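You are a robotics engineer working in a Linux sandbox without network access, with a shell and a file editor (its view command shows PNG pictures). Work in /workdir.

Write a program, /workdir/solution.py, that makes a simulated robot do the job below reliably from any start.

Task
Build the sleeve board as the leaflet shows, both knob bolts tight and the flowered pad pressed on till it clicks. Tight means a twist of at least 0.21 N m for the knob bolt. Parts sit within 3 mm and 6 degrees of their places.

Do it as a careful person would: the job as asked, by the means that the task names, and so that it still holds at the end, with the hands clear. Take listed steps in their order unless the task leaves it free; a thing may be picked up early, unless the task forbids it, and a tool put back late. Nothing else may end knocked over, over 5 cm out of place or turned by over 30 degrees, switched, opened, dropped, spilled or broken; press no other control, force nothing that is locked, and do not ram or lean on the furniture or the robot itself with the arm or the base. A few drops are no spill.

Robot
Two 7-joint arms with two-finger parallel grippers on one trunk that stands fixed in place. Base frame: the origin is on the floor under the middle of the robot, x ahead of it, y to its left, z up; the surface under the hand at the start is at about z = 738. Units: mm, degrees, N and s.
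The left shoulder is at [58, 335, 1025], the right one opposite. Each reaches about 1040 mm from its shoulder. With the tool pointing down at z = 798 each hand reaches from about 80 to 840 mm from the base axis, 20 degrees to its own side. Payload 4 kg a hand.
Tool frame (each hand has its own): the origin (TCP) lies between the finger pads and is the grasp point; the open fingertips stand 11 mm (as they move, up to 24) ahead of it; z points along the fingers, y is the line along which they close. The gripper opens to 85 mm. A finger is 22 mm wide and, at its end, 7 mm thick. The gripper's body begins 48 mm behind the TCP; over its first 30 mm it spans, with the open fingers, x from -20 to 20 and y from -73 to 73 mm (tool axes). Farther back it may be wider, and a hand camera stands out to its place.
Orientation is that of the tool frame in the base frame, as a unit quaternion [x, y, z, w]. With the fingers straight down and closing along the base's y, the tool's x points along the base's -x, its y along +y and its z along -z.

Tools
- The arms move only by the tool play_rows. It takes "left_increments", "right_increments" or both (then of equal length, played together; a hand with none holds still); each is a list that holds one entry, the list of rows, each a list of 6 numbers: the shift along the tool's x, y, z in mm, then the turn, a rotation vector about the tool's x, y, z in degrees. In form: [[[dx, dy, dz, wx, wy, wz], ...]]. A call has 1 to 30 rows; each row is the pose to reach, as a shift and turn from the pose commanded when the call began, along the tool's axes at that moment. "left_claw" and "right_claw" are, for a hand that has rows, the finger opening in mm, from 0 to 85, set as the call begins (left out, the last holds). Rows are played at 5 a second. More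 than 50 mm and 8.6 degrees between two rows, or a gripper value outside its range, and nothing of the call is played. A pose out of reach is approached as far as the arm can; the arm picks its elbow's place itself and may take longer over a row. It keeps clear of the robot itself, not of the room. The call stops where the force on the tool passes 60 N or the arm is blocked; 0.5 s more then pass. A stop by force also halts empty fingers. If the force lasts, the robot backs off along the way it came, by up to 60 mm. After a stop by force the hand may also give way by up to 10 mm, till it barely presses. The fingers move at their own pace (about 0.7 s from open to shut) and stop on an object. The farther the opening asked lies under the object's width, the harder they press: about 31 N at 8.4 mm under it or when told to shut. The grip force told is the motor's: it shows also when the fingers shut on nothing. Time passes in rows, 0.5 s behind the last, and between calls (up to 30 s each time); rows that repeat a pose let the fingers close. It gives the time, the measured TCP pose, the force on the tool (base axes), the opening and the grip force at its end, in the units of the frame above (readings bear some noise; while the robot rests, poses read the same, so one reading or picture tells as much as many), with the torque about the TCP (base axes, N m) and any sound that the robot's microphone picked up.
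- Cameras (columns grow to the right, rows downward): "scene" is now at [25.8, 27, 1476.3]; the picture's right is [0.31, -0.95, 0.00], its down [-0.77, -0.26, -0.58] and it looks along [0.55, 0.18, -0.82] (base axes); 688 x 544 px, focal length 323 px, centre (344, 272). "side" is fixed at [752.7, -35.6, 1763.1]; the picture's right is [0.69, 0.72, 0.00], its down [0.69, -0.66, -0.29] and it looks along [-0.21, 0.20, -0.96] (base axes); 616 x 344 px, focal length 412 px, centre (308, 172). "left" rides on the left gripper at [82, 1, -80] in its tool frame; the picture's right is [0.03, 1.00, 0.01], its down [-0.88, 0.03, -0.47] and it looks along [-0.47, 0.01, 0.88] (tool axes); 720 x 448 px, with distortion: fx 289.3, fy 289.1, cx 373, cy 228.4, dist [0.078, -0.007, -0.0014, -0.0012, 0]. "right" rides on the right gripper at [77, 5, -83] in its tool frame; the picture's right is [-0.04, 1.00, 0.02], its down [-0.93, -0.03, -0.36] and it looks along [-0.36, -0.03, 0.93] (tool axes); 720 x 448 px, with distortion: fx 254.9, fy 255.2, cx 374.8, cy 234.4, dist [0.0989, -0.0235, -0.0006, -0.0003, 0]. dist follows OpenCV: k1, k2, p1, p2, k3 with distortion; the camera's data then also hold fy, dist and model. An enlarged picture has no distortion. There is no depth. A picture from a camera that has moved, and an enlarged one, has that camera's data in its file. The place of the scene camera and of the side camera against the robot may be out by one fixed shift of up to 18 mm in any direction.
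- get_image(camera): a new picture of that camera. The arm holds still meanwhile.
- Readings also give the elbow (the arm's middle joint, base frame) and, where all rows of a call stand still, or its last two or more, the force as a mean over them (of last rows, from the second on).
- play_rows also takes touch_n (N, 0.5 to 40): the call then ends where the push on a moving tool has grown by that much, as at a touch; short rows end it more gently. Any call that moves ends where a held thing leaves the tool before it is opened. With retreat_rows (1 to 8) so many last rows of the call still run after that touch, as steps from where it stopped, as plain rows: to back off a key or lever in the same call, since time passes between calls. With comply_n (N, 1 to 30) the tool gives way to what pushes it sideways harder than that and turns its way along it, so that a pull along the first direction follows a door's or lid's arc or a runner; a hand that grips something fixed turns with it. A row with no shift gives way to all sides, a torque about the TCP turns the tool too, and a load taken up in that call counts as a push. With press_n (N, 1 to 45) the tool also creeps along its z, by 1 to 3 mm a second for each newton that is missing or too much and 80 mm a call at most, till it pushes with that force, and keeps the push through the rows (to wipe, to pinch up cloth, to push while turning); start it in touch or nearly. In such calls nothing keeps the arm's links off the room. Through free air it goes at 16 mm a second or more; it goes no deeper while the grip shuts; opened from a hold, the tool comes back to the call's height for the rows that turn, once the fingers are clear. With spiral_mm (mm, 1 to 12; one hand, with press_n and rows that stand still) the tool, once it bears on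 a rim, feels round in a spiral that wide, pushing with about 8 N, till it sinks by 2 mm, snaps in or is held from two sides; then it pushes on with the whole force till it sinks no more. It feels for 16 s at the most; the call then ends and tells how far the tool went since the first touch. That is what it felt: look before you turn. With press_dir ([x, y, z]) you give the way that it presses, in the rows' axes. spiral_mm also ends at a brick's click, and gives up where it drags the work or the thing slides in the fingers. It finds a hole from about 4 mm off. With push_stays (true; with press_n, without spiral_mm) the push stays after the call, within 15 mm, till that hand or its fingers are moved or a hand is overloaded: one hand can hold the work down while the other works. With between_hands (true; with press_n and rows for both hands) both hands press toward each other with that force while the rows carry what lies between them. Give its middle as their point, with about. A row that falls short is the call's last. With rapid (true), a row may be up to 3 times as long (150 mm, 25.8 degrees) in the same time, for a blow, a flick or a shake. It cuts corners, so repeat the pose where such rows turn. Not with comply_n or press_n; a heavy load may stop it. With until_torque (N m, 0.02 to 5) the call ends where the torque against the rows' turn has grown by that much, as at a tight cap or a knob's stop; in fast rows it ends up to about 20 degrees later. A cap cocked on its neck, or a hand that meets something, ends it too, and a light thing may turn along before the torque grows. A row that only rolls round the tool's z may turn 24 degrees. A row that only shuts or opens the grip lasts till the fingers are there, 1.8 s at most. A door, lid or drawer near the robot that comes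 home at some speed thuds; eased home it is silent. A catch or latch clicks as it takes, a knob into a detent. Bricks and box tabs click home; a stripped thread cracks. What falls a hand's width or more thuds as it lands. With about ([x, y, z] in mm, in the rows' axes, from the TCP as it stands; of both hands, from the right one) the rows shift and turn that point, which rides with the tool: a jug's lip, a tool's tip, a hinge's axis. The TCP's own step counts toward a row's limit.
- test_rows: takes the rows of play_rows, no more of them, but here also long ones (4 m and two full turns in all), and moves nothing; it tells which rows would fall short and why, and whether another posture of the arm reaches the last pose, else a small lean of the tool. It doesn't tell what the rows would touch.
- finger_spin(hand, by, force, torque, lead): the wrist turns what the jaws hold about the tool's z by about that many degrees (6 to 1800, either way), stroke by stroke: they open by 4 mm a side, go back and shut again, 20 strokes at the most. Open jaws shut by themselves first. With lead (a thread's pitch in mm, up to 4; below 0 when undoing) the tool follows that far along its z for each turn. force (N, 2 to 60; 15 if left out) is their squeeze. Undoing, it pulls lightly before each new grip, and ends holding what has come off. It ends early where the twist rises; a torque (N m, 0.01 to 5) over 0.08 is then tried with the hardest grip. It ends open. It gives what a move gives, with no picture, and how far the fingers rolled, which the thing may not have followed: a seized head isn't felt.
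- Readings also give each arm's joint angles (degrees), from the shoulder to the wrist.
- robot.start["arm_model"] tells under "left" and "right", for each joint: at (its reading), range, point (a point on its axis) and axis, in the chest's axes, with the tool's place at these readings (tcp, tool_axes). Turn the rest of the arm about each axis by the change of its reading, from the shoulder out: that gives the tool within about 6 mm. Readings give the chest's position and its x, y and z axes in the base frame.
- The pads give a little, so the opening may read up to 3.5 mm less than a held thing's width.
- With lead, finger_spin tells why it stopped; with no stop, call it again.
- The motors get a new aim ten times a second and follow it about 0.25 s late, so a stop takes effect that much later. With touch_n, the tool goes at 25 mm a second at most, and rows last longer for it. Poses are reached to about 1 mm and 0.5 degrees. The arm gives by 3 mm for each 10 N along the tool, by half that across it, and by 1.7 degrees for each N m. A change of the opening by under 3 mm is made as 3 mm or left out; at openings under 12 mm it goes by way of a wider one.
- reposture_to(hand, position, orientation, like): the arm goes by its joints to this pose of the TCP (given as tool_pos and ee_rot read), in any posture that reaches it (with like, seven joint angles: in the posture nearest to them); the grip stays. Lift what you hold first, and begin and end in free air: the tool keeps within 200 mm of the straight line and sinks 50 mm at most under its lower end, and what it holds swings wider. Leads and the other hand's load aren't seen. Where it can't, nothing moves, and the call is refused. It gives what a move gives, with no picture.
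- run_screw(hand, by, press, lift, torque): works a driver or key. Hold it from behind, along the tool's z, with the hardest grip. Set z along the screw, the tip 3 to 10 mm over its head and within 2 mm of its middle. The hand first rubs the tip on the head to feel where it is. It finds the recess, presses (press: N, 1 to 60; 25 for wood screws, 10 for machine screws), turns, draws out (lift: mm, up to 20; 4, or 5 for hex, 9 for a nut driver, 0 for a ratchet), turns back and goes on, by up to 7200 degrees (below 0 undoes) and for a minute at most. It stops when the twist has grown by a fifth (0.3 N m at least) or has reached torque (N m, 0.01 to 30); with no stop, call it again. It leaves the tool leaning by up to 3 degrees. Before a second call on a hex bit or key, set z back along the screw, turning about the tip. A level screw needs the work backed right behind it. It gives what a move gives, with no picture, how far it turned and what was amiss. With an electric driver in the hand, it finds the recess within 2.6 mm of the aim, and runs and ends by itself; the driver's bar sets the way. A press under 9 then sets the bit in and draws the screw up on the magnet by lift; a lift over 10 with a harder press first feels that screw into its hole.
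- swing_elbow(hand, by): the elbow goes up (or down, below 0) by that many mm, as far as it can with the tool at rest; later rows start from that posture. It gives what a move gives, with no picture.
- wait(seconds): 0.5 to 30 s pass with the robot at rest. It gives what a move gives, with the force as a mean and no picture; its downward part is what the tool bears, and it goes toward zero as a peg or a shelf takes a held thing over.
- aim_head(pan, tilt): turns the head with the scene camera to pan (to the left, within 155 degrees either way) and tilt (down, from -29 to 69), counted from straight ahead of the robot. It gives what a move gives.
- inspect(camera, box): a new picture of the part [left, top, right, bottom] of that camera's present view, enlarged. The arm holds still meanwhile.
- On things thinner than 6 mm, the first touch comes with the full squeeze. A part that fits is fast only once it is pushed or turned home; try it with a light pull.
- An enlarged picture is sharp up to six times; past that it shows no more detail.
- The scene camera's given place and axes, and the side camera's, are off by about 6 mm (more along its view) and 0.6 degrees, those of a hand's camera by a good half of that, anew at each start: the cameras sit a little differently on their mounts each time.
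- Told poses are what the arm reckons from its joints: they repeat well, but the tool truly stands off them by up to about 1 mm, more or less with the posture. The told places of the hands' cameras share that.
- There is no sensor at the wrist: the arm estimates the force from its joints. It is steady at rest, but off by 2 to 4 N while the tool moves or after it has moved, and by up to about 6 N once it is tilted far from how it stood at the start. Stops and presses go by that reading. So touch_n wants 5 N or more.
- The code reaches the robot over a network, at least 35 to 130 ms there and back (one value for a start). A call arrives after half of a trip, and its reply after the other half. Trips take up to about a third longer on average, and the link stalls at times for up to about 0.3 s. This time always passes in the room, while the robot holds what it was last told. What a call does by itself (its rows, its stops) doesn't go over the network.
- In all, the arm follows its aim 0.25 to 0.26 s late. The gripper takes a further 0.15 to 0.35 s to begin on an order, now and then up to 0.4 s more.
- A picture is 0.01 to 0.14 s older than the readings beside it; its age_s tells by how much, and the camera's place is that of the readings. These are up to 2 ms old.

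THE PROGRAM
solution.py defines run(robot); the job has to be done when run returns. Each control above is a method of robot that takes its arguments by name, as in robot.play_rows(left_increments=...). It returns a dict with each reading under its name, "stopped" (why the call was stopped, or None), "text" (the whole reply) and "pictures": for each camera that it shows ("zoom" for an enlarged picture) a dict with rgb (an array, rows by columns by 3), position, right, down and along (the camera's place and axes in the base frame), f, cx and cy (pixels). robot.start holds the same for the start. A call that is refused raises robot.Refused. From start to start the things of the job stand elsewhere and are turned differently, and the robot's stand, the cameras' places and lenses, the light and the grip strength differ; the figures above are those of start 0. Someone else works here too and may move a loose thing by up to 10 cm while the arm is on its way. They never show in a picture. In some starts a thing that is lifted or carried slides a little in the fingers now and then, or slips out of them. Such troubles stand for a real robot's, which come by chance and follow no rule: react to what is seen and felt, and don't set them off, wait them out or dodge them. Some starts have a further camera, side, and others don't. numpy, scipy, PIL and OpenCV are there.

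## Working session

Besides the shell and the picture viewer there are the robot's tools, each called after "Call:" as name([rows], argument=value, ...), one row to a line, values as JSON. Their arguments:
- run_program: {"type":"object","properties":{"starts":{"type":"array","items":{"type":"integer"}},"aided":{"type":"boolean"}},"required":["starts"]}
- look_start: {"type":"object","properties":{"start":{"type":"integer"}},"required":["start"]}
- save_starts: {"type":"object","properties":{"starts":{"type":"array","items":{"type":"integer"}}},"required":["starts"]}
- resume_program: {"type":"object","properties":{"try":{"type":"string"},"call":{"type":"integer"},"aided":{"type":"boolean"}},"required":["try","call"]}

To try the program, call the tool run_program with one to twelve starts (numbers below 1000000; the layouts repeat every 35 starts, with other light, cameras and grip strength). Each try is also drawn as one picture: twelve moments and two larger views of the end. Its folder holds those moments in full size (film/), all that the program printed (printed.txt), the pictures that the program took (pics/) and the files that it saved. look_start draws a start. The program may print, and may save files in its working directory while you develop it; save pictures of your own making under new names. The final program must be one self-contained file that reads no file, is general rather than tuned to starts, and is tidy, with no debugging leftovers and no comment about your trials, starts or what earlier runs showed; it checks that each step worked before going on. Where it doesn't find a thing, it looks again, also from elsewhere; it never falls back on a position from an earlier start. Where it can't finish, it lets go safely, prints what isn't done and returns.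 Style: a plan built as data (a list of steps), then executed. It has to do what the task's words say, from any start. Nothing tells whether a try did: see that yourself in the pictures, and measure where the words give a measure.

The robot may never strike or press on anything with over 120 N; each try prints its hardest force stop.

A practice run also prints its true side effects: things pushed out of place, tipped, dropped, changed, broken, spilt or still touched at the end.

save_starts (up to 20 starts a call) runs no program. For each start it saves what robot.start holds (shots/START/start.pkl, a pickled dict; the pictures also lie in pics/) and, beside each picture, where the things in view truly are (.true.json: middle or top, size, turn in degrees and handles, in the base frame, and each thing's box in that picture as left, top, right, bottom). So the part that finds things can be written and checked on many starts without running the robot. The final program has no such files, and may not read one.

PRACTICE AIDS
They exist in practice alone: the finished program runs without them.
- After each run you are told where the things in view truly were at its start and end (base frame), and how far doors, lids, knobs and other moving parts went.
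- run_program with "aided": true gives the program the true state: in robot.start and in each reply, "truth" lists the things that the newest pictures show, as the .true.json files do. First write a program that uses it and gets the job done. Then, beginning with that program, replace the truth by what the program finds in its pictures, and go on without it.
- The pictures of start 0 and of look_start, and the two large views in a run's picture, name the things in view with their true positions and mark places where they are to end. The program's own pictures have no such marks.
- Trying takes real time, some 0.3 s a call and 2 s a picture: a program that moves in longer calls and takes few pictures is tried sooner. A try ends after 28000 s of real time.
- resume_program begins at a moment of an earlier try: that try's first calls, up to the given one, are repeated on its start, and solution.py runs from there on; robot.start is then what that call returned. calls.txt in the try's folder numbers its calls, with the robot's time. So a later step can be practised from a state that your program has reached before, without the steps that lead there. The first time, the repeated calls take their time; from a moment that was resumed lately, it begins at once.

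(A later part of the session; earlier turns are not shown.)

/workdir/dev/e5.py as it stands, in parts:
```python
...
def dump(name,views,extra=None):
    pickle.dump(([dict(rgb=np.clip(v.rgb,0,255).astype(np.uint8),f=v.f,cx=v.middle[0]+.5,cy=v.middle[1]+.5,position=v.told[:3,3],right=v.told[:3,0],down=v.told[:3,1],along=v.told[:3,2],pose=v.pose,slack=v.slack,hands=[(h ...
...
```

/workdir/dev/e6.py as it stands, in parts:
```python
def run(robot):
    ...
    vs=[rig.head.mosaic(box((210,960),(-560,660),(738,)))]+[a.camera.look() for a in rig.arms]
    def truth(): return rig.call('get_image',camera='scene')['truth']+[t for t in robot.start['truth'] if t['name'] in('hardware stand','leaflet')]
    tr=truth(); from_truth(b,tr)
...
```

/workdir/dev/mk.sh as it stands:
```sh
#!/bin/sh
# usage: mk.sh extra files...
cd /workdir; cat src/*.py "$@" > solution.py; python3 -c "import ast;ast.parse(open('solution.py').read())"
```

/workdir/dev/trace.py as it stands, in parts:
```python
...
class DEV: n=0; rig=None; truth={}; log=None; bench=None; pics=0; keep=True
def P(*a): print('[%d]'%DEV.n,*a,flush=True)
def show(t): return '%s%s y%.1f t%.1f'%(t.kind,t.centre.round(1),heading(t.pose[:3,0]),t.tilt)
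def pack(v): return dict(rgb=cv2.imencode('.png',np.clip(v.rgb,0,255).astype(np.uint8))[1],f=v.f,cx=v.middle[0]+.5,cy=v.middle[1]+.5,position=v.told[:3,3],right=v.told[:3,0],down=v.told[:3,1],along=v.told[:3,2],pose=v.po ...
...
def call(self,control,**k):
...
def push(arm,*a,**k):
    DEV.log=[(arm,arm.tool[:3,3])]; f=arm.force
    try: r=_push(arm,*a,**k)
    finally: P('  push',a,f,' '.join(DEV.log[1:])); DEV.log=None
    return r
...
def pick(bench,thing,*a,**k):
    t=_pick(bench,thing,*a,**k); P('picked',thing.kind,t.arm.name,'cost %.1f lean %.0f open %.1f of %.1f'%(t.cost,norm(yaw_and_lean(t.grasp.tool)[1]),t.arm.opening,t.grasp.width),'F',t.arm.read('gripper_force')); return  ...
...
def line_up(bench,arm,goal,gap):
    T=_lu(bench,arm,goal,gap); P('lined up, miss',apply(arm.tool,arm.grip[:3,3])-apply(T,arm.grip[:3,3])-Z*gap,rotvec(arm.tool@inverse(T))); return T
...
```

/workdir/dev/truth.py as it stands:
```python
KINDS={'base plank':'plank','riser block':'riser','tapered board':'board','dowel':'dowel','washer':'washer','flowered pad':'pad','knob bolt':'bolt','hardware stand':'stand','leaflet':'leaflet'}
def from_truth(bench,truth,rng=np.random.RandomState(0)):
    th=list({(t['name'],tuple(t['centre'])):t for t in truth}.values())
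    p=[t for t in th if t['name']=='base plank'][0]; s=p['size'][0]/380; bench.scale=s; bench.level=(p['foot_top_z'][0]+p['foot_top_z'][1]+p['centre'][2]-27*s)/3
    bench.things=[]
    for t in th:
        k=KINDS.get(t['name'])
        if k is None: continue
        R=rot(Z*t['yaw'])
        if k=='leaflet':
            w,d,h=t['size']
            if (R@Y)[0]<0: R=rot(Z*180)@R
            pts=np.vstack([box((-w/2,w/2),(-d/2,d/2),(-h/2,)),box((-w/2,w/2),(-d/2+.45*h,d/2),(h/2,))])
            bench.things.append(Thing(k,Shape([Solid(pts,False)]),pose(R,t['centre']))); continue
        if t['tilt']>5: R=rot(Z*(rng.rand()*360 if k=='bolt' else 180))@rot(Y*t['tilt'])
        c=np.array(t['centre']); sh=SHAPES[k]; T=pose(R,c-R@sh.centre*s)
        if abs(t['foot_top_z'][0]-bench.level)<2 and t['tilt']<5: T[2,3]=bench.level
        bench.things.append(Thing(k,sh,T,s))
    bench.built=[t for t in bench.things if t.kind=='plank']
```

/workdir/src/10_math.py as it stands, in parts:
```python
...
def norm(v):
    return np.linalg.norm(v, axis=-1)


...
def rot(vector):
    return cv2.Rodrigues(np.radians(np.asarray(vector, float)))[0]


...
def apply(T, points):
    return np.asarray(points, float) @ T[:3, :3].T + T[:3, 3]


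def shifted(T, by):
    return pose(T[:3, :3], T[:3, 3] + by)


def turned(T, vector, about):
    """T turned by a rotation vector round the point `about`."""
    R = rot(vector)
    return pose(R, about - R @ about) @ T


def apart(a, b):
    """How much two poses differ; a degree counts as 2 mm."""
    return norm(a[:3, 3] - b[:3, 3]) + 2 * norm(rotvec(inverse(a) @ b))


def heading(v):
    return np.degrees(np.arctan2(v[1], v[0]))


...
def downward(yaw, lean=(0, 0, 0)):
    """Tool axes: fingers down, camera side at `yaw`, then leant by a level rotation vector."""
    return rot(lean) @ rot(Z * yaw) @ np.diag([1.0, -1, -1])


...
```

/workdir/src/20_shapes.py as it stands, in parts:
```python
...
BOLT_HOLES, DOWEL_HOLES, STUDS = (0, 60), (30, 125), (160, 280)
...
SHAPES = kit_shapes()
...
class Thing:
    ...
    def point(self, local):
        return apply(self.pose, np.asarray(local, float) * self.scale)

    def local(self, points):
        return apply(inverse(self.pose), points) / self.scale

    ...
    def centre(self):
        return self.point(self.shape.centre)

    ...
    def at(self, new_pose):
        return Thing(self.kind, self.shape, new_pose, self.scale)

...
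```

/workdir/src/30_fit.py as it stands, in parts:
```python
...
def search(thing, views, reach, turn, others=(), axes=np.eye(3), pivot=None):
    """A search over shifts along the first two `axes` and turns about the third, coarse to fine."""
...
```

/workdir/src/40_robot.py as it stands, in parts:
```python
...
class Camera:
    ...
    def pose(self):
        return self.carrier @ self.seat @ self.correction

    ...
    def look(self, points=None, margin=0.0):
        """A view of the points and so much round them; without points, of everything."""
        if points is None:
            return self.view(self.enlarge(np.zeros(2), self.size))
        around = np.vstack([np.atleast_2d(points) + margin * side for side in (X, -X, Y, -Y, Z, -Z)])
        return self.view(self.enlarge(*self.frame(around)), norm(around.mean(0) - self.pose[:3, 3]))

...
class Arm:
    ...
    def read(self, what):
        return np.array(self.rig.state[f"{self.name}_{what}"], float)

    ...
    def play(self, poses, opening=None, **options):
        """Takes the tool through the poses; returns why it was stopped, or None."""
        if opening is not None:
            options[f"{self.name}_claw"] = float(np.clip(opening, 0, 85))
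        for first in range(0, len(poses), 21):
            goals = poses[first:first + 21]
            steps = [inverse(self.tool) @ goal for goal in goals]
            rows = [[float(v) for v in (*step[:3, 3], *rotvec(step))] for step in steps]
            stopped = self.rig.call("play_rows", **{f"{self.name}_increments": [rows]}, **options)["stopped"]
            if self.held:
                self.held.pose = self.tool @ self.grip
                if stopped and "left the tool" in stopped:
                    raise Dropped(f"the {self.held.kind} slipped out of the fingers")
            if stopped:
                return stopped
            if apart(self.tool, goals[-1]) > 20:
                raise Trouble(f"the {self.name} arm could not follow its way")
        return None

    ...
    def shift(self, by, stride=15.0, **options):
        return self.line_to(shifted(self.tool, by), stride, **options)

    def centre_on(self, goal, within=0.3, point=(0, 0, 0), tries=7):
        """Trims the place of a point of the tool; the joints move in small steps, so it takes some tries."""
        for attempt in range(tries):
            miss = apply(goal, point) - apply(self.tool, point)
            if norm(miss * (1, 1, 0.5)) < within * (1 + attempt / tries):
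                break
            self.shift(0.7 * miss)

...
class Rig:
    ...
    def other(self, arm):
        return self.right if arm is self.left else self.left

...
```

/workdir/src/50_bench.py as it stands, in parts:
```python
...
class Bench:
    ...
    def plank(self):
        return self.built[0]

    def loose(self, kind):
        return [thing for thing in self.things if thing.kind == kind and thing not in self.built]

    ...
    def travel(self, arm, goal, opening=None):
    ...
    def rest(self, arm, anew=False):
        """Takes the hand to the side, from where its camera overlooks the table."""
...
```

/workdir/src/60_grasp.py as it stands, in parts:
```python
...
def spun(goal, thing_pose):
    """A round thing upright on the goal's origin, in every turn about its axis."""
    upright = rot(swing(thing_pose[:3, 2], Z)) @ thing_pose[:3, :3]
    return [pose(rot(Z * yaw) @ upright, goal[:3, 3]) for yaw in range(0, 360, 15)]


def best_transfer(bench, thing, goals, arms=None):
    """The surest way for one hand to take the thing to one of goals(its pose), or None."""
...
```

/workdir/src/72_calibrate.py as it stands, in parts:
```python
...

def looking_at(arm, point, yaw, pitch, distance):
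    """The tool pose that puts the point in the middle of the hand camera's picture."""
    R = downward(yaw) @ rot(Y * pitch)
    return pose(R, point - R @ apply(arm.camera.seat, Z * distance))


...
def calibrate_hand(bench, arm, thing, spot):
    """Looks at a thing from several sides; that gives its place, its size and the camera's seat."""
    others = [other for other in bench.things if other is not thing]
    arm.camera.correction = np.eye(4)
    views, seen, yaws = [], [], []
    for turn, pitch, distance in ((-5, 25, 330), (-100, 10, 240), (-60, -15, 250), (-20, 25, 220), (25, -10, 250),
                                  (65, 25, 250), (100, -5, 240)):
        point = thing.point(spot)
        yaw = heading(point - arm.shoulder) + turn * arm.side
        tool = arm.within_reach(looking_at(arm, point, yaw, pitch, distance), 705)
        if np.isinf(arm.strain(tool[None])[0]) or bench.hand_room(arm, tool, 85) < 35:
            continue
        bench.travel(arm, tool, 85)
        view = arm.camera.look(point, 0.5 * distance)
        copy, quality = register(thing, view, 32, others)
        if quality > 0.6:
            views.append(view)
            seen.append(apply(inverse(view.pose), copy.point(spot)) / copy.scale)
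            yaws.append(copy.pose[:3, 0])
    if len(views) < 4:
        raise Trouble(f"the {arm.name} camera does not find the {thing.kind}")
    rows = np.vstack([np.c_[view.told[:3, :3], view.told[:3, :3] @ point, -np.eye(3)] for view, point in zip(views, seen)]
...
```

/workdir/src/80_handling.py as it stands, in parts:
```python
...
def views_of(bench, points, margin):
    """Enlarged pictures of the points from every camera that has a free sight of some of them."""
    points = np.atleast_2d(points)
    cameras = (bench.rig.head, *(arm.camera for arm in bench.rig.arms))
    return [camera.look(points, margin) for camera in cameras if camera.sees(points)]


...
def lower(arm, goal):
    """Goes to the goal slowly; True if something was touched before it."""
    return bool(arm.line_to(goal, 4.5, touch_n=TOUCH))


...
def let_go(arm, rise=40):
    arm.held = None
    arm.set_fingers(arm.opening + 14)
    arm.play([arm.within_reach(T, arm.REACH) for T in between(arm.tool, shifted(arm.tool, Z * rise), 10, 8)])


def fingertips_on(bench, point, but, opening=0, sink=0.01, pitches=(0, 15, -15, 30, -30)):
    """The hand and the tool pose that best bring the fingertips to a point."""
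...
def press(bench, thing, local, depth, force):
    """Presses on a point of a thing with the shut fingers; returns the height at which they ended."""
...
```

```bash
cd /workdir; python3 - <<'E'
s=open('src/72_calibrate.py').read()
s=s.replace('''def looking_at(arm, point, yaw, pitch, distance):
    """The tool pose that puts the point in the middle of the hand camera's picture."""
    R = downward(yaw) @ rot(Y * pitch)
    return pose(R, point - R @ apply(arm.camera.seat, Z * distance))''','''def looking_at(arm, point, yaw, pitch, distance, aside=0):
    """The tool pose that has the point so far ahead of the hand's camera, and so far to its right."""
    R = downward(yaw) @ rot(Y * pitch)
    return pose(R, point - R @ apply(arm.camera.seat, (aside, 0, distance)))''')
s=s.replace('''    for turn, pitch, distance in ((-5, 25, 330), (-100, 10, 240), (-60, -15, 250), (-20, 25, 220), (25, -10, 250),
                                  (65, 25, 250), (100, -5, 240)):''','''    for turn, *view_from in ((-5, 25, 380, 0), (-100, 10, 220, 40), (-60, -15, 260, -110), (-30, 20, 230, 130),
                             (10, 25, 230, -130), (35, -10, 260, 110), (65, 25, 210, 0), (100, -5, 230, -40)):''')
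s=s.replace("looking_at(arm, point, yaw, pitch, distance), 705)","looking_at(arm, point, yaw, *view_from), 705)")
s=s.replace("arm.camera.look(point, 0.5 * distance)","arm.camera.look(point, 100)")
open('src/72_calibrate.py','w').write(s)
s=open('dev/trace.py').read()
s=s.replace("        ims=[]\n","        if who=='calibrate_hand': pickle.dump(([pack(v) for v in views],thing.kind,thing.pose,thing.scale),open('cal_%s.pkl'%thing.kind,'wb'))\n        ims=[]\n")
open('dev/trace.py','w').write(s)
E
cat >> dev/e6.py <<'E'
    for t in b.loose('bolt'):
        vs=views_of(b,t.centre,60)
        c=[t.at(turned(t.pose,Z*a,t.centre)) for a in range(0,360,15)]
        t.pose=max(c,key=lambda c:search(c,vs,4,8)).pose
    def save(): pickle.dump(([(t.kind,t.pose,t.scale,t in b.built) for t in b.things],b.level,b.scale,[c.correction for c in cams]),open('state%d.pkl'%DEV.n,'wb'))
    def seat(x,z): return pose(b.plank.pose[:3,:3],b.plank.point((x,0,z)))
    def tz(t):
        rig.call('get_image',camera='scene'); x=min([x for x in DEV.truth if KINDS.get(x['name'])==t.kind],key=lambda x:norm((x['centre']-t.centre)*(1,1,.5)))
        P('TRUE',t.kind,b.plank.local(np.array(x['centre'])),(np.array(x['foot_top_z'])-b.level)/b.scale,x['yaw'],x['tilt']); t.pose=shifted(t.pose,Z*(x['centre'][2]-t.centre[2]))
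    def put(kind,x,z,gap,force):
        goals=lambda Pz:spun(seat(x,z),Pz) if SHAPES[kind].is_round else [seat(x,z)]
        t=min(b.loose(kind),key=lambda t:getattr(best_transfer(b,t,goals),'cost',99))
        save()
        for k in range(2):
            try: tr=pick(b,t,goals); break
            except Trouble as e:
                P('TROUBLE',e); rig.call('get_image',camera='scene')
                x_=min([x for x in DEV.truth if KINDS.get(x['name'])==t.kind and min([norm(x['centre']-o.centre) for o in b.things if o is not t])>6],key=lambda x:norm(x['centre']-t.centre)); P(x_)
                t.pose=shifted(t.pose,x_['centre']-t.centre)
                if not t.shape.is_round: t.pose=turned(t.pose,Z*(x_['yaw']-heading(t.pose[:3,0])),t.centre)
        arm=tr.arm; line_up(b,arm,tr.goal,gap); push(arm,gap-.5,force); let_go(arm); t.pose=seat(x,z); b.built.append(t); tz(t); return t
    for x in DOWEL_HOLES:
        t=put('dowel',x,11,9,16); press(b,t,(0,0,40),30,42); tz(t)
    t=put('riser',0,20,27,16); press(b,t,(77.5,0,60),30,50); tz(t)
    for x in DOWEL_HOLES:
        t=put('dowel',x,71,9,16); press(b,t,(0,0,40),30,42); tz(t)
    top=b.plank.local(t.point((0,0,40)))[2]
    t=put('board',0,80,top-77,16); press(b,t,(90,0,16),30,50); tz(t)
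    for x in BOLT_HOLES: t=put('washer',x,95.5,3,4)
    for x in BOLT_HOLES:
        t=put('bolt',x,18,81,8)
        arm,tool=fingertips_on(b,t.point((0,0,98)),[t],29,5,(0,)); b.rest(rig.other(arm)); b.travel(arm,shifted(tool,Z*30),40); lower(arm,tool); arm.centre_on(tool); save()
        for k in range(5):
            r=rig.call('finger_spin',hand=arm.name,by=1800,force=25,torque=0.3,lead=1.0); P(arm.tool[:3,3]-tool[:3,3],arm.read('torque'),arm.opening,r['clock']); tz(t)
            if r['stopped']: break
        arm.shift(Z*40)
    t=put('pad',0,98,7,12)
    for x in STUDS: press(b,t,(x,0,18),12,48); tz(t)
    for arm in rig.arms: b.rest(arm)
    rig.head.look(t.centre,150); P('time',time.time()-t0,time.process_time(),DEV.pics)
E
dev/mk.sh dev/truth.py dev/trace.py dev/e6.py
```

```text
(no output)
```

Call:
run_program(starts=[0,9], aided=true)

```text
start 0: the program crashed; ended at 230 s after 183 calls; force stops 0; side effects: sleeve dowel1 is still touched; picture: runs/015_start0/film.png
truly, at the start (base frame, mm): base plank middle [566.0, 159.0, 746.0], turned -67.0 degrees; riser block middle [447.0, 490.0, 767.0], turned -141.0 degrees; tapered board middle [600.0, 473.0, 749.0], turned 112.0 degrees; dowel middle [743.0, -50.0, 757.0], turned -92.0 degrees; dowel middle [364.0, 172.0, 757.0], turned -148.0 degrees; dowel middle [617.0, 87.0, 775.0], turned 103.0 degrees; dowel middle [595.0, -228.0, 757.0], turned -29.0 degrees; washer middle [634.0, -88.0, 781.0], turned 88.0 degrees; washer middle [653.0, -154.0, 781.0], turned -77.0 degrees; flowered pad middle [412.0, 210.0, 746.0], turned 108.0 degrees; knob bolt middle [432.0, 11.0, 747.0], turned -177.0 degrees; knob bolt middle [487.0, -98.0, 747.0], turned 92.0 degrees; hardware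 stand middle [643.0, -121.0, 761.0], turned -74.0 degrees; leaflet middle [876.0, 276.0, 877.0], turned -79.0 degrees
truly, at the end (base frame, mm): base plank middle [566.0, 159.0, 746.0], turned -67.0 degrees; riser block middle [447.0, 490.0, 767.0], turned -141.0 degrees; tapered board middle [600.0, 473.0, 749.0], turned 112.0 degrees; dowel middle [743.0, -50.0, 757.0], turned -92.0 degrees; dowel middle [557.0, 181.0, 761.0], turned -148.0 degrees; dowel middle [520.0, 268.0, 761.0], turned 104.0 degrees; dowel middle [595.0, -228.0, 757.0], turned -29.0 degrees; washer middle [634.0, -88.0, 781.0], turned 88.0 degrees; washer middle [653.0, -154.0, 781.0], turned -77.0 degrees; flowered pad middle [412.0, 210.0, 746.0], turned 108.0 degrees; knob bolt middle [432.0, 11.0, 747.0], turned -177.0 degrees; knob bolt middle [487.0, -98.0, 747.0], turned 92.0 degrees; hardware stand middle [643.0, -121.0, 761.0], turned -74.0 degrees; leaflet middle [876.0, 276.0, 877.0], turned -79.0 degrees
[-0.89 -0.22  0.08] plank [-0.03  0.36  0.  ] open 12.0
[139]   measure_grip dowel[556.  182.1 783.1] y-148.1 t0.4  true[556, 182, 783] y-148 t1 m0.94 ['0.92', '1.00']
[139]    grip change [-0.14  0.27 -0.51] [-0.18  0.2   0.  ] plank [-0.05 -0.14  0.  ] open 12.0
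[147] lined up, miss [ 0.51 -0.23 -0.05] [ 0.29 -0.11 -0.  ]
[157]   push (8.5, 16) [0.5 2.7 1.1] -0.3,-0.2,-1.6:0,3,1 -0.3,0.0,-2.7:1,1,1 -0.3,0.1,-3.8:-0,-2,2 -0.3,0.1,-3.8:-1,-1,4 -0.2,0.0,-4.0:-1,-0,7 -0.2,0.2,-5.5:-0,-0,8 0.0,0.0,-6.5:-1,0,11 -0.1,0.1,-6.5:-1,1,15 0.0,0.0,-6.9:-2,1,17 0.1,0.0,-7.0:0,1,6
[160] TRUE dowel [125.8    0.78  32.82] [12.67 53.  ] -148.0 1
[183]   push (np.float64(33.60446121683162), 42) [-0.3  2.7  0.5] 0.1,0.0,-2.4:-0,1,1 0.1,0.1,-3.3:0,0,1 0.4,0.1,-3.5:1,0,4 0.4,0.1,-3.5:-0,1,8 0.3,0.0,-3.6:0,1,10 -0.1,-0.4,-3.7:-0,1,13 -0.2,-0.6,-4.0:-0,-0,16 0.0,0.0,-5.3:0,1,17 0.0,0.2,-6.1:-0,0,18 0.0,0.1,-6.2:-1,0,21 -0.1,0.1,-7.3:-0,1,23 -0.8,0.1,-9.4:0,2,24 -0.9,0.0,-11.7:-0,2,24 -0.6,-0.2,-12.6:-1,2,26 -0.6,-0.2,-12.6:-2,2,29 -0.4,0.1,-12.7:-2,2,33 -0.3,0.1,-12.7:-4,2,39 -0.4,0.1,-12.7:-4,2,42 -0.4,0.2,-12.8:-5,3,45 -0.2,0.3,-12.5:-3,1,13
Traceback (most recent call last):
  File "solution.py", line 1339, in run
    t=put('dowel',x,11,9,16); press(b,t,(0,0,40),30,42); tz(t)
                              ~~~~~^^^^^^^^^^^^^^^^^^^^
  File "solution.py", line 1214, in press
    sunk = push(arm, above + depth, force) - above
           ~~~~^^^^^^^^^^^^^^^^^^^^^^^^^^^
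  File "solution.py", line 1263, in push
    try: r=_push(arm,*a,**k)
           ~~~~~^^^^^^^^^^^^
  File "solution.py", line 1180, in push
    arm.shift(arm.give() @ Z * max(arm.force[2] - rest[2] - 2, 0))
    ~~~~~~~~~^^^^^^^^^^^^^^^^^^^^^^^^^^^^^^^^^^^^^^^^^^^^^^^^^^^^^
  File "solution.py", line 736, in shift
    return self.line_to(shifted(self.tool, by), stride, **options)
           ~~~~~~~~~~~~^^^^^^^^^^^^^^^^^^^^^^^^^^^^^^^^^^^^^^^^^^^
  File "solution.py", line 733, in line_to
    return self.play(between(self.tool, goal, stride, stride / 4), **options)
           ~~~~~~~~~^^^^^^^^^^^^^^^^^^^^^^^^^^^^^^^^^^^^^^^^^^^^^^^^^^^^^^^^^
  File "solution.py", line 729, in play
    raise Trouble(f"the {self.name} arm could not follow its way")
<run_path>.Trouble: the left arm could not follow its way

start 9: the program crashed; ended at 154 s after 112 calls; force stops 0; side effects: sleeve dowel2 is still touched; picture: runs/015_start9/film.png
truly, at the start (base frame, mm): base plank middle [513.0, 69.0, 745.0], turned -105.0 degrees; riser block middle [453.0, 337.0, 766.0], turned 175.0 degrees; tapered board middle [660.0, 182.0, 748.0], turned -88.0 degrees; dowel middle [590.0, -339.0, 756.0], turned -135.0 degrees; dowel middle [539.0, -15.0, 774.0], turned -31.0 degrees; dowel middle [397.0, 90.0, 774.0], turned 25.0 degrees; dowel middle [385.0, -98.0, 756.0], turned 97.0 degrees; washer middle [480.0, -186.0, 779.0], turned 100.0 degrees; washer middle [470.0, -253.0, 779.0], turned 64.0 degrees; flowered pad middle [402.0, 146.0, 745.0], turned -85.0 degrees; knob bolt middle [608.0, -179.0, 746.0], turned 53.0 degrees; knob bolt middle [405.0, -376.0, 746.0], turned 29.0 degrees; hardware stand middle [475.0, -219.0, 760.0], turned -99.0 degrees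; leaflet middle [864.0, 116.0, 862.0], turned -105.0 degrees
truly, at the end (base frame, mm): base plank middle [513.0, 69.0, 745.0], turned -105.0 degrees; riser block middle [453.0, 337.0, 766.0], turned 175.0 degrees; tapered board middle [660.0, 182.0, 748.0], turned -88.0 degrees; dowel middle [590.0, -339.0, 756.0], turned -135.0 degrees; dowel middle [539.0, -15.0, 774.0], turned -31.0 degrees; dowel middle [544.0, 183.0, 760.0], turned 33.0 degrees; dowel middle [385.0, -98.0, 756.0], turned 97.0 degrees; washer middle [480.0, -186.0, 779.0], turned 100.0 degrees; washer middle [470.0, -253.0, 779.0], turned 64.0 degrees; flowered pad middle [402.0, 146.0, 745.0], turned -85.0 degrees; knob bolt middle [608.0, -179.0, 746.0], turned 53.0 degrees; knob bolt middle [405.0, -376.0, 746.0], turned 29.0 degrees; leaflet middle [864.0, 116.0, 862.0], turned -105.0 degrees; hardware stand middle [475.0, -219.0, 760.0], turned -99.0 degrees
2.9
[77]   measure_grip dowel[543.9 183.6 800.7] y25.4 t0.9  true[544, 183, 800] y25 t1 m0.99 ['0.00', '1.00', '0.96']
[77]    grip change [-0.38  0.02 -0.38] [ 0.31 -0.89  0.09] plank [-0.04 -0.   -0.  ] open 11.5
[81]   measure_grip dowel[544.1 181.5 780.8] y25.2 t0.6  true[544, 182, 780] y25 t1 m0.98 ['0.00', '1.00', '0.93']
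[81]    grip change [ 0.03 -0.38  0.43] [0.21 0.51 0.1 ] plank [-0.07  0.09 -0.01] open 11.5
[83] lined up, miss [-0.21  0.17  0.26] [0.04 0.13 0.  ]
[90]   push (8.5, 16) [ 0.4 -0.5  2.6] 0.2,0.2,-2.4:1,-1,2 -0.1,0.0,-3.4:0,-0,2 -0.3,0.2,-4.3:1,-0,2 0.0,0.3,-6.6:0,0,2 0.1,-0.8,-7.4:1,-1,1 -0.1,0.1,-9.4:1,-1,2 0.0,0.1,-9.4:1,-1,2
[93] TRUE dowel [29.65  0.12 23.87] [ 3.46 44.27] 33.0 0
[112]   push (np.float64(32.54410566150318), 42) [-0.7 -1.   0.9] 0.4,-0.4,-1.1:0,-2,1 0.2,-0.5,-2.0:-0,-1,3 -0.1,0.4,-3.1:1,-1,5 0.1,0.2,-3.2:1,-2,8 0.0,-0.2,-3.2:-0,-0,11 0.0,-0.1,-3.2:0,-1,14 0.0,-0.1,-3.3:-1,-0,17 -0.1,-0.1,-3.3:-0,-1,20 -0.1,-0.1,-3.3:-2,-0,24 -0.2,-0.1,-3.4:-2,1,27 0.0,-0.1,-3.4:-3,1,31 -0.3,0.0,-3.5:-3,0,34 0.0,-0.1,-3.5:-4,1,38 -0.2,0.0,-3.5:-3,1,41 0.2,-0.1,-3.5:-3,0,43 -0.1,0.4,-3.2:-1,1,13
Traceback (most recent call last):
  File "solution.py", line 1339, in run
    t=put('dowel',x,11,9,16); press(b,t,(0,0,40),30,42); tz(t)
                              ~~~~~^^^^^^^^^^^^^^^^^^^^
  File "solution.py", line 1214, in press
    sunk = push(arm, above + depth, force) - above
           ~~~~^^^^^^^^^^^^^^^^^^^^^^^^^^^
  File "solution.py", line 1263, in push
    try: r=_push(arm,*a,**k)
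           ~~~~~^^^^^^^^^^^^
  File "solution.py", line 1180, in push
    arm.shift(arm.give() @ Z * max(arm.force[2] - rest[2] - 2, 0))
    ~~~~~~~~~^^^^^^^^^^^^^^^^^^^^^^^^^^^^^^^^^^^^^^^^^^^^^^^^^^^^^
  File "solution.py", line 736, in shift
    return self.line_to(shifted(self.tool, by), stride, **options)
           ~~~~~~~~~~~~^^^^^^^^^^^^^^^^^^^^^^^^^^^^^^^^^^^^^^^^^^^
  File "solution.py", line 733, in line_to
    return self.play(between(self.tool, goal, stride, stride / 4), **options)
           ~~~~~~~~~^^^^^^^^^^^^^^^^^^^^^^^^^^^^^^^^^^^^^^^^^^^^^^^^^^^^^^^^^
  File "solution.py", line 729, in play
    raise Trouble(f"the {self.name} arm could not follow its way")
<run_path>.Trouble: the left arm could not follow its way
```

```bash
cd /workdir; grep -E "calibrate|level|\] (left|right|scene|head)" runs/015_start*/printed.txt | cut -d: -f2- | cut -c1-130; python3 - <<'E'
s=open('src/40_robot.py').read()
s=s.replace('''            if apart(self.tool, goals[-1]) > 20:
                raise''','''            if len(goals) > 5 and apart(self.tool, goals[-1]) > 20:
                raise''')
open('src/40_robot.py','w').write(s)
s=open('dev/trace.py').read()
s=s.replace("def P(*a): print('[%d]'%DEV.n,*a,flush=True)","_LOG=open('log.txt','w')\ndef P(*a): print('[%d]'%DEV.n,*a,flush=True,file=_LOG)")
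s=s.replace("P('  push',a,f,","P('  push',np.array(a),f,")
open('dev/trace.py','w').write(s)
E
dev/mk.sh dev/truth.py dev/trace.py dev/e6.py
```

```text
[39]   calibrate_hand plank[565.9 158.4 746.4] y-67.3 t0.0  true[566, 159, 746] y-67 t0 m0.99 ['0.99', '1.00', '1.00', '0.99', '1.
[58]   calibrate_hand stand[ 643.4 -121.2  758.4] y-73.8 t0.0  true[643, -121, 761] y-74 t0 m0.96 ['0.97', '0.98', '0.97', '0.96',
[59] level 737.4281757903991 737.6895874892438 scale 0.9919980289851078 0.9879875170725881
[59] head 0.9714285714285714 0.975
[59] scene [  1.72  -5.25 -22.74] [0.02 0.37 0.55]
[59] left [-0.56  0.2   3.61] [-0.08 -0.05 -0.26]
[59] right [-4.27 -1.44 -9.01] [-0.13  0.03  0.05]
[39]   calibrate_hand plank[513.6  68.9 745.4] y-105.0 t0.0  true[513, 69, 745] y-105 t0 m1.00 ['1.00', '1.00', '1.00', '1.00', '1
[57]   calibrate_hand stand[ 475.4 -219.7  757. ] y-98.5 t0.0  true[475, -219, 760] y-99 t0 m0.96 ['0.97', '0.96', '0.96', '0.93',
[59] level 736.613987692244 736.4708669135363 scale 0.9800158067515354 0.978922094237085
[59] head 0.9791044776119403 0.9742765273311897
[59] scene [ 3.1  -9.64 -0.82] [-0.33  0.68 -0.63]
[59] left [ 5.26  0.84 -4.65] [ 0.02 -0.17 -0.12]
[59] right [-0.34 -4.18 -9.88] [-0.22 -0.65 -0.44]
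```

Call:
run_program(starts=[0,9], aided=true)

```text
start 0: the program crashed; ended at 126 s after 75 calls; force stops 0; side effects: none; picture: runs/016_start0/film.png
truly, at the start (base frame, mm): base plank middle [566.0, 159.0, 746.0], turned -67.0 degrees; riser block middle [447.0, 490.0, 767.0], turned -141.0 degrees; tapered board middle [600.0, 473.0, 749.0], turned 112.0 degrees; dowel middle [743.0, -50.0, 757.0], turned -92.0 degrees; dowel middle [364.0, 172.0, 757.0], turned -148.0 degrees; dowel middle [617.0, 87.0, 775.0], turned 103.0 degrees; dowel middle [595.0, -228.0, 757.0], turned -29.0 degrees; washer middle [634.0, -88.0, 781.0], turned 88.0 degrees; washer middle [653.0, -154.0, 781.0], turned -77.0 degrees; flowered pad middle [412.0, 210.0, 746.0], turned 108.0 degrees; knob bolt middle [432.0, 11.0, 747.0], turned -177.0 degrees; knob bolt middle [487.0, -98.0, 747.0], turned 92.0 degrees; hardware stand middle [643.0, -121.0, 761.0], turned -74.0 degrees; leaflet middle [876.0, 276.0, 877.0], turned -79.0 degrees
truly, at the end (base frame, mm): base plank middle [566.0, 159.0, 746.0], turned -67.0 degrees; riser block middle [447.0, 490.0, 767.0], turned -141.0 degrees; tapered board middle [600.0, 473.0, 749.0], turned 112.0 degrees; dowel middle [743.0, -50.0, 757.0], turned -92.0 degrees; dowel middle [364.0, 172.0, 757.0], turned -148.0 degrees; dowel middle [530.0, 197.0, 761.0], turned 35.0 degrees; dowel middle [595.0, -228.0, 757.0], turned -29.0 degrees; washer middle [634.0, -88.0, 781.0], turned 88.0 degrees; washer middle [653.0, -154.0, 781.0], turned -77.0 degrees; flowered pad middle [412.0, 210.0, 746.0], turned 108.0 degrees; knob bolt middle [432.0, 11.0, 747.0], turned -177.0 degrees; knob bolt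 middle [487.0, -98.0, 747.0], turned 92.0 degrees; leaflet middle [876.0, 276.0, 877.0], turned -79.0 degrees; hardware stand middle [643.0, -121.0, 761.0], turned -74.0 degrees
Traceback (most recent call last):
  File "solution.py", line 1340, in run
    t=put('dowel',x,11,9,16); press(b,t,(0,0,40),30,42); tz(t)
  File "solution.py", line 1338, in put
    arm=tr.arm; line_up(b,arm,tr.goal,gap); push(arm,gap-.5,force); let_go(arm); t.pose=seat(x,z); b.built.append(t); tz(t); return t
                ~~~~~~~^^^^^^^^^^^^^^^^^^^
  File "solution.py", line 1291, in line_up
    T=_lu(bench,arm,goal,gap); P('lined up, miss',apply(arm.tool,arm.grip[:3,3])-apply(T,arm.grip[:3,3])-Z*gap,rotvec(arm.tool@inverse(T))); return T
  File "solution.py", line 1154, in line_up
    bench.travel(arm, shifted(goal, Z * (gap + 25)) @ inverse(arm.grip))
    ~~~~~~~~~~~~^^^^^^^^^^^^^^^^^^^^^^^^^^^^^^^^^^^^^^^^^^^^^^^^^^^^^^^^
  File "solution.py", line 861, in travel
    if arm.play(way, opening):
       ~~~~~~~~^^^^^^^^^^^^^^
  File "solution.py", line 725, in play
    raise Dropped(f"the {self.held.kind} slipped out of the fingers")
<run_path>.Dropped: the dowel slipped out of the fingers

start 9: the program crashed; ended at 286 s after 251 calls; force stops 0; side effects: none; picture: runs/016_start9/film.png
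truly, at the start (base frame, mm): base plank middle [513.0, 69.0, 745.0], turned -105.0 degrees; riser block middle [453.0, 337.0, 766.0], turned 175.0 degrees; tapered board middle [660.0, 182.0, 748.0], turned -88.0 degrees; dowel middle [590.0, -339.0, 756.0], turned -135.0 degrees; dowel middle [539.0, -15.0, 774.0], turned -31.0 degrees; dowel middle [397.0, 90.0, 774.0], turned 25.0 degrees; dowel middle [385.0, -98.0, 756.0], turned 97.0 degrees; washer middle [480.0, -186.0, 779.0], turned 100.0 degrees; washer middle [470.0, -253.0, 779.0], turned 64.0 degrees; flowered pad middle [402.0, 146.0, 745.0], turned -85.0 degrees; knob bolt middle [608.0, -179.0, 746.0], turned 53.0 degrees; knob bolt middle [405.0, -376.0, 746.0], turned 29.0 degrees; hardware stand middle [475.0, -219.0, 760.0], turned -99.0 degrees; leaflet middle [864.0, 116.0, 862.0], turned -105.0 degrees
truly, at the end (base frame, mm): base plank middle [513.0, 69.0, 745.0], turned -105.0 degrees; riser block middle [534.0, 147.0, 783.0], turned -105.0 degrees; tapered board middle [660.0, 182.0, 748.0], turned -88.0 degrees; dowel middle [590.0, -339.0, 756.0], turned -135.0 degrees; dowel middle [520.0, 92.0, 760.0], turned -31.0 degrees; dowel middle [544.0, 182.0, 760.0], turned 30.0 degrees; dowel middle [399.0, -68.0, 743.0], turned -29.0 degrees; washer middle [480.0, -186.0, 779.0], turned 100.0 degrees; washer middle [470.0, -253.0, 779.0], turned 64.0 degrees; flowered pad middle [402.0, 146.0, 745.0], turned -85.0 degrees; knob bolt middle [608.0, -179.0, 746.0], turned 53.0 degrees; knob bolt middle [405.0, -376.0, 746.0], turned 29.0 degrees; hardware stand middle [475.0, -219.0, 760.0], turned -99.0 degrees
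Traceback (most recent call last):
  File "solution.py", line 1343, in run
    t=put('dowel',x,71,9,16); press(b,t,(0,0,40),30,42); tz(t)
  File "solution.py", line 1338, in put
    arm=tr.arm; line_up(b,arm,tr.goal,gap); push(arm,gap-.5,force); let_go(arm); t.pose=seat(x,z); b.built.append(t); tz(t); return t
                ~~~~~~~^^^^^^^^^^^^^^^^^^^
  File "solution.py", line 1291, in line_up
    T=_lu(bench,arm,goal,gap); P('lined up, miss',apply(arm.tool,arm.grip[:3,3])-apply(T,arm.grip[:3,3])-Z*gap,rotvec(arm.tool@inverse(T))); return T
  File "solution.py", line 1154, in line_up
    bench.travel(arm, shifted(goal, Z * (gap + 25)) @ inverse(arm.grip))
    ~~~~~~~~~~~~^^^^^^^^^^^^^^^^^^^^^^^^^^^^^^^^^^^^^^^^^^^^^^^^^^^^^^^^
  File "solution.py", line 861, in travel
    if arm.play(way, opening):
       ~~~~~~~~^^^^^^^^^^^^^^
  File "solution.py", line 725, in play
    raise Dropped(f"the {self.held.kind} slipped out of the fingers")
<run_path>.Dropped: the dowel slipped out of the fingers
```

```bash
cd /workdir; tail -n 5 runs/016_start0/log.txt | cut -c1-400; tail -n 8 runs/016_start0/calls.txt; grep -n "" runs/016_start9/log.txt | tail -n 18 | cut -c1-560; tail -n 8 runs/016_start9/calls.txt
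```

```text
[59] right [-4.44 -1.41 -9.23] [-0.13  0.05  0.02]
[59] time 73.6698727607727 14.542615827
[69]   examine dowel[617.3  86.8 775. ] y103.0 t0.4  true[617, 87, 775] y103 t0 m0.99 ['0.96', '0.98', '1.00']
[74] picked dowel left cost 0.0 lean 0 open 11.6 of 11.9 F 30.9
[75]   ! play_rows ['heard: thud', 'stopped in row 12 (left hand): the held thing left the tool; the commanded pose is now the measured one'] ['heard']
68 115.7 s inspect
69 115.8 s inspect
70 117.2 s play_rows
71 118.8 s play_rows
72 119.5 s play_rows
73 120.9 s play_rows
74 122.7 s play_rows
75 125.7 s play_rows
31:[147]   push [ 8.5 16. ] [-0.9 -1.1  1. ] -0.1,0.0,-0.5:1,0,0 -0.1,0.1,-2.9:1,-1,1 -0.3,0.1,-3.5:1,-1,2 0.3,-0.1,-4.7:0,-2,1 0.2,-0.2,-6.4:-0,-1,3 0.2,-0.2,-6.4:-1,-1,5 0.1,-0.1,-6.4:-1,-2,8 0.1,0.0,-7.2:-1,-1,11 -0.1,-0.2,-9.0:-0,-1,10 0.0,-0.2,-9.0:0,-2,5
32:[150] TRUE dowel [125.62   0.46  31.21] [10.83 50.6 ] -31.0 1
33:[173]   push [32.53 42.  ] [ 1.5 -0.3  1.1] 0.2,0.2,-1.1:0,-1,0 0.0,0.1,-2.4:1,1,-1 0.4,-0.1,-3.3:-0,0,3 0.5,-0.1,-3.3:-1,1,6 0.5,-0.3,-3.4:-1,2,9 0.4,-0.2,-3.5:-0,2,11 0.4,-0.4,-3.5:0,2,13 -0.3,-0.5,-3.7:0,2,17 -0.6,0.0,-4.9:-1,-0,19 -0.3,-0.1,-6.8:0,0,20 -0.3,-0.1,-6.8:0,0,24 0.4,-0.3,-6.8:1,-0,27 0.0,0.5,-8.6:0,-1,28 -0.3,0.5,-10.2:2,-1,28 -0.3,0.5,-10.3:0,0,31 -0.3,0.4,-10.3:0,1,35 -0.2,0.4,-10.4:-1,1,38 -0.2,0.4,-10.4:-0,0,41 0.0,0.5,-10.5:-1,1,44 0.4,0.2,-10.4:1,-0,15
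34:[175] TRUE dowel [125.62   0.46  24.07] [ 3.69 43.46] -31.0 0
35:[179]   examine riser[452.9 337.1 765.5] y175.0 t0.1  true[453, 337, 766] y175 t0 m1.00 ['1.00', '0.99', '1.00']
36:[184] picked riser left cost 0.1 lean 0 open 42.8 of 42.8 F 32.4
37:[188]   measure_grip riser[535.2 147.1 837. ] y-105.1 t0.5  true[535, 147, 837] y-105 t0 m0.98 ['0.97', '0.99', '0.98']
38:[188]    grip change [-0.21  0.19 -0.21] [-0.5  -0.09 -0.06] plank [-0.01 -0.2   0.01] open 42.8
39:[192]   measure_grip riser[534.5 147.9 817.3] y-104.6 t0.4  true[535, 148, 817] y-105 t1 m0.98 ['1.00', '0.99', '0.96']
40:[192]    grip change [ 0.1  -0.15 -0.08] [ 0.13 -0.11  0.03] plank [-0.01  0.25 -0.  ] open 42.8
41:[193] lined up, miss [0.08 0.1  0.48] [-0.14 -0.34 -0.17]
42:[212]   push [26.5 16. ] [-0.2 -0.9 -1.2] 0.6,0.1,-1.9:0,0,-1 -0.6,0.3,-3.1:1,1,-1 0.5,0.3,-4.7:-0,-2,-1 0.1,-0.9,-5.7:0,-1,-1 0.2,0.0,-7.0:0,-1,-1 0.2,0.1,-9.1:0,-0,-1 0.0,0.2,-10.6:2,-0,-3 0.2,-0.2,-12.5:1,-2,-2 0.0,-0.3,-13.3:1,-2,-1 -0.2,-0.3,-14.6:3,-1,-1 -0.3,0.3,-16.5:2,-1,-1 -0.4,0.2,-17.9:0,0,1 -0.2,0.1,-19.9:1,-0,-0 0.0,0.3,-21.1:-0,-0,0 -0.2,0.1,-21.9:1,-1,-2 -0.1,0.2,-24.2:-1,-3,-1 0.2,0.3,-26.0:-0,-1,-0 0.0,-0.8,-27.1:-0,-1,-1 0.0,-0.8,-27.1:-1,-1,-0
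43:[215] TRUE riser [67.79 -0.27 47.52] [17.97 78.13] -105.0 0
44:[238]   push [32.73 50.  ] [-0.1  0.2  1.3] 0.4,0.0,-2.0:-0,-0,1 0.5,0.0,-2.7:1,-2,1 0.3,0.0,-2.7:2,-1,4 0.3,0.0,-2.8:1,-1,5 0.2,0.0,-2.8:2,-1,8 0.2,0.0,-2.8:1,-0,12 0.1,0.1,-2.8:2,-1,14 0.1,0.1,-2.8:0,-0,18 0.0,0.1,-2.8:0,0,23 0.0,0.1,-2.8:-1,1,26 -0.1,0.1,-2.7:-1,1,29 -0.1,0.1,-2.8:-2,2,33 -0.1,0.1,-2.8:-3,1,36 -0.2,0.2,-2.8:-2,1,39 -0.2,0.2,-2.8:-3,2,43 -0.2,0.2,-2.8:-4,2,46 -0.3,0.2,-2.8:-4,3,49 -0.3,0.2,-2.8:-5,2,53 0.2,0.0,-2.7:-0,2,18
45:[240] TRUE riser [67.79 -0.27 47.52] [17.97 78.13] -105.0 0
46:[243]   examine dowel[385.3 -97.7 755.5] y97.0 t0.3  true[385, -98, 756] y97 t0 m0.99 ['1.00', '0.95']
47:[250] picked dowel left cost 0.0 lean 0 open 11.5 of 11.8 F 33.0
48:[251]   ! play_rows ['heard: thud', 'stopped in row 6 (left hand): the held thing left the tool; the commanded pose is now the measured one'] ['heard']
244 277.1 s play_rows
245 278.8 s play_rows
246 279.5 s play_rows
247 280.3 s play_rows
248 281.0 s play_rows
249 282.4 s play_rows
250 284.1 s play_rows
251 285.8 s play_rows
```

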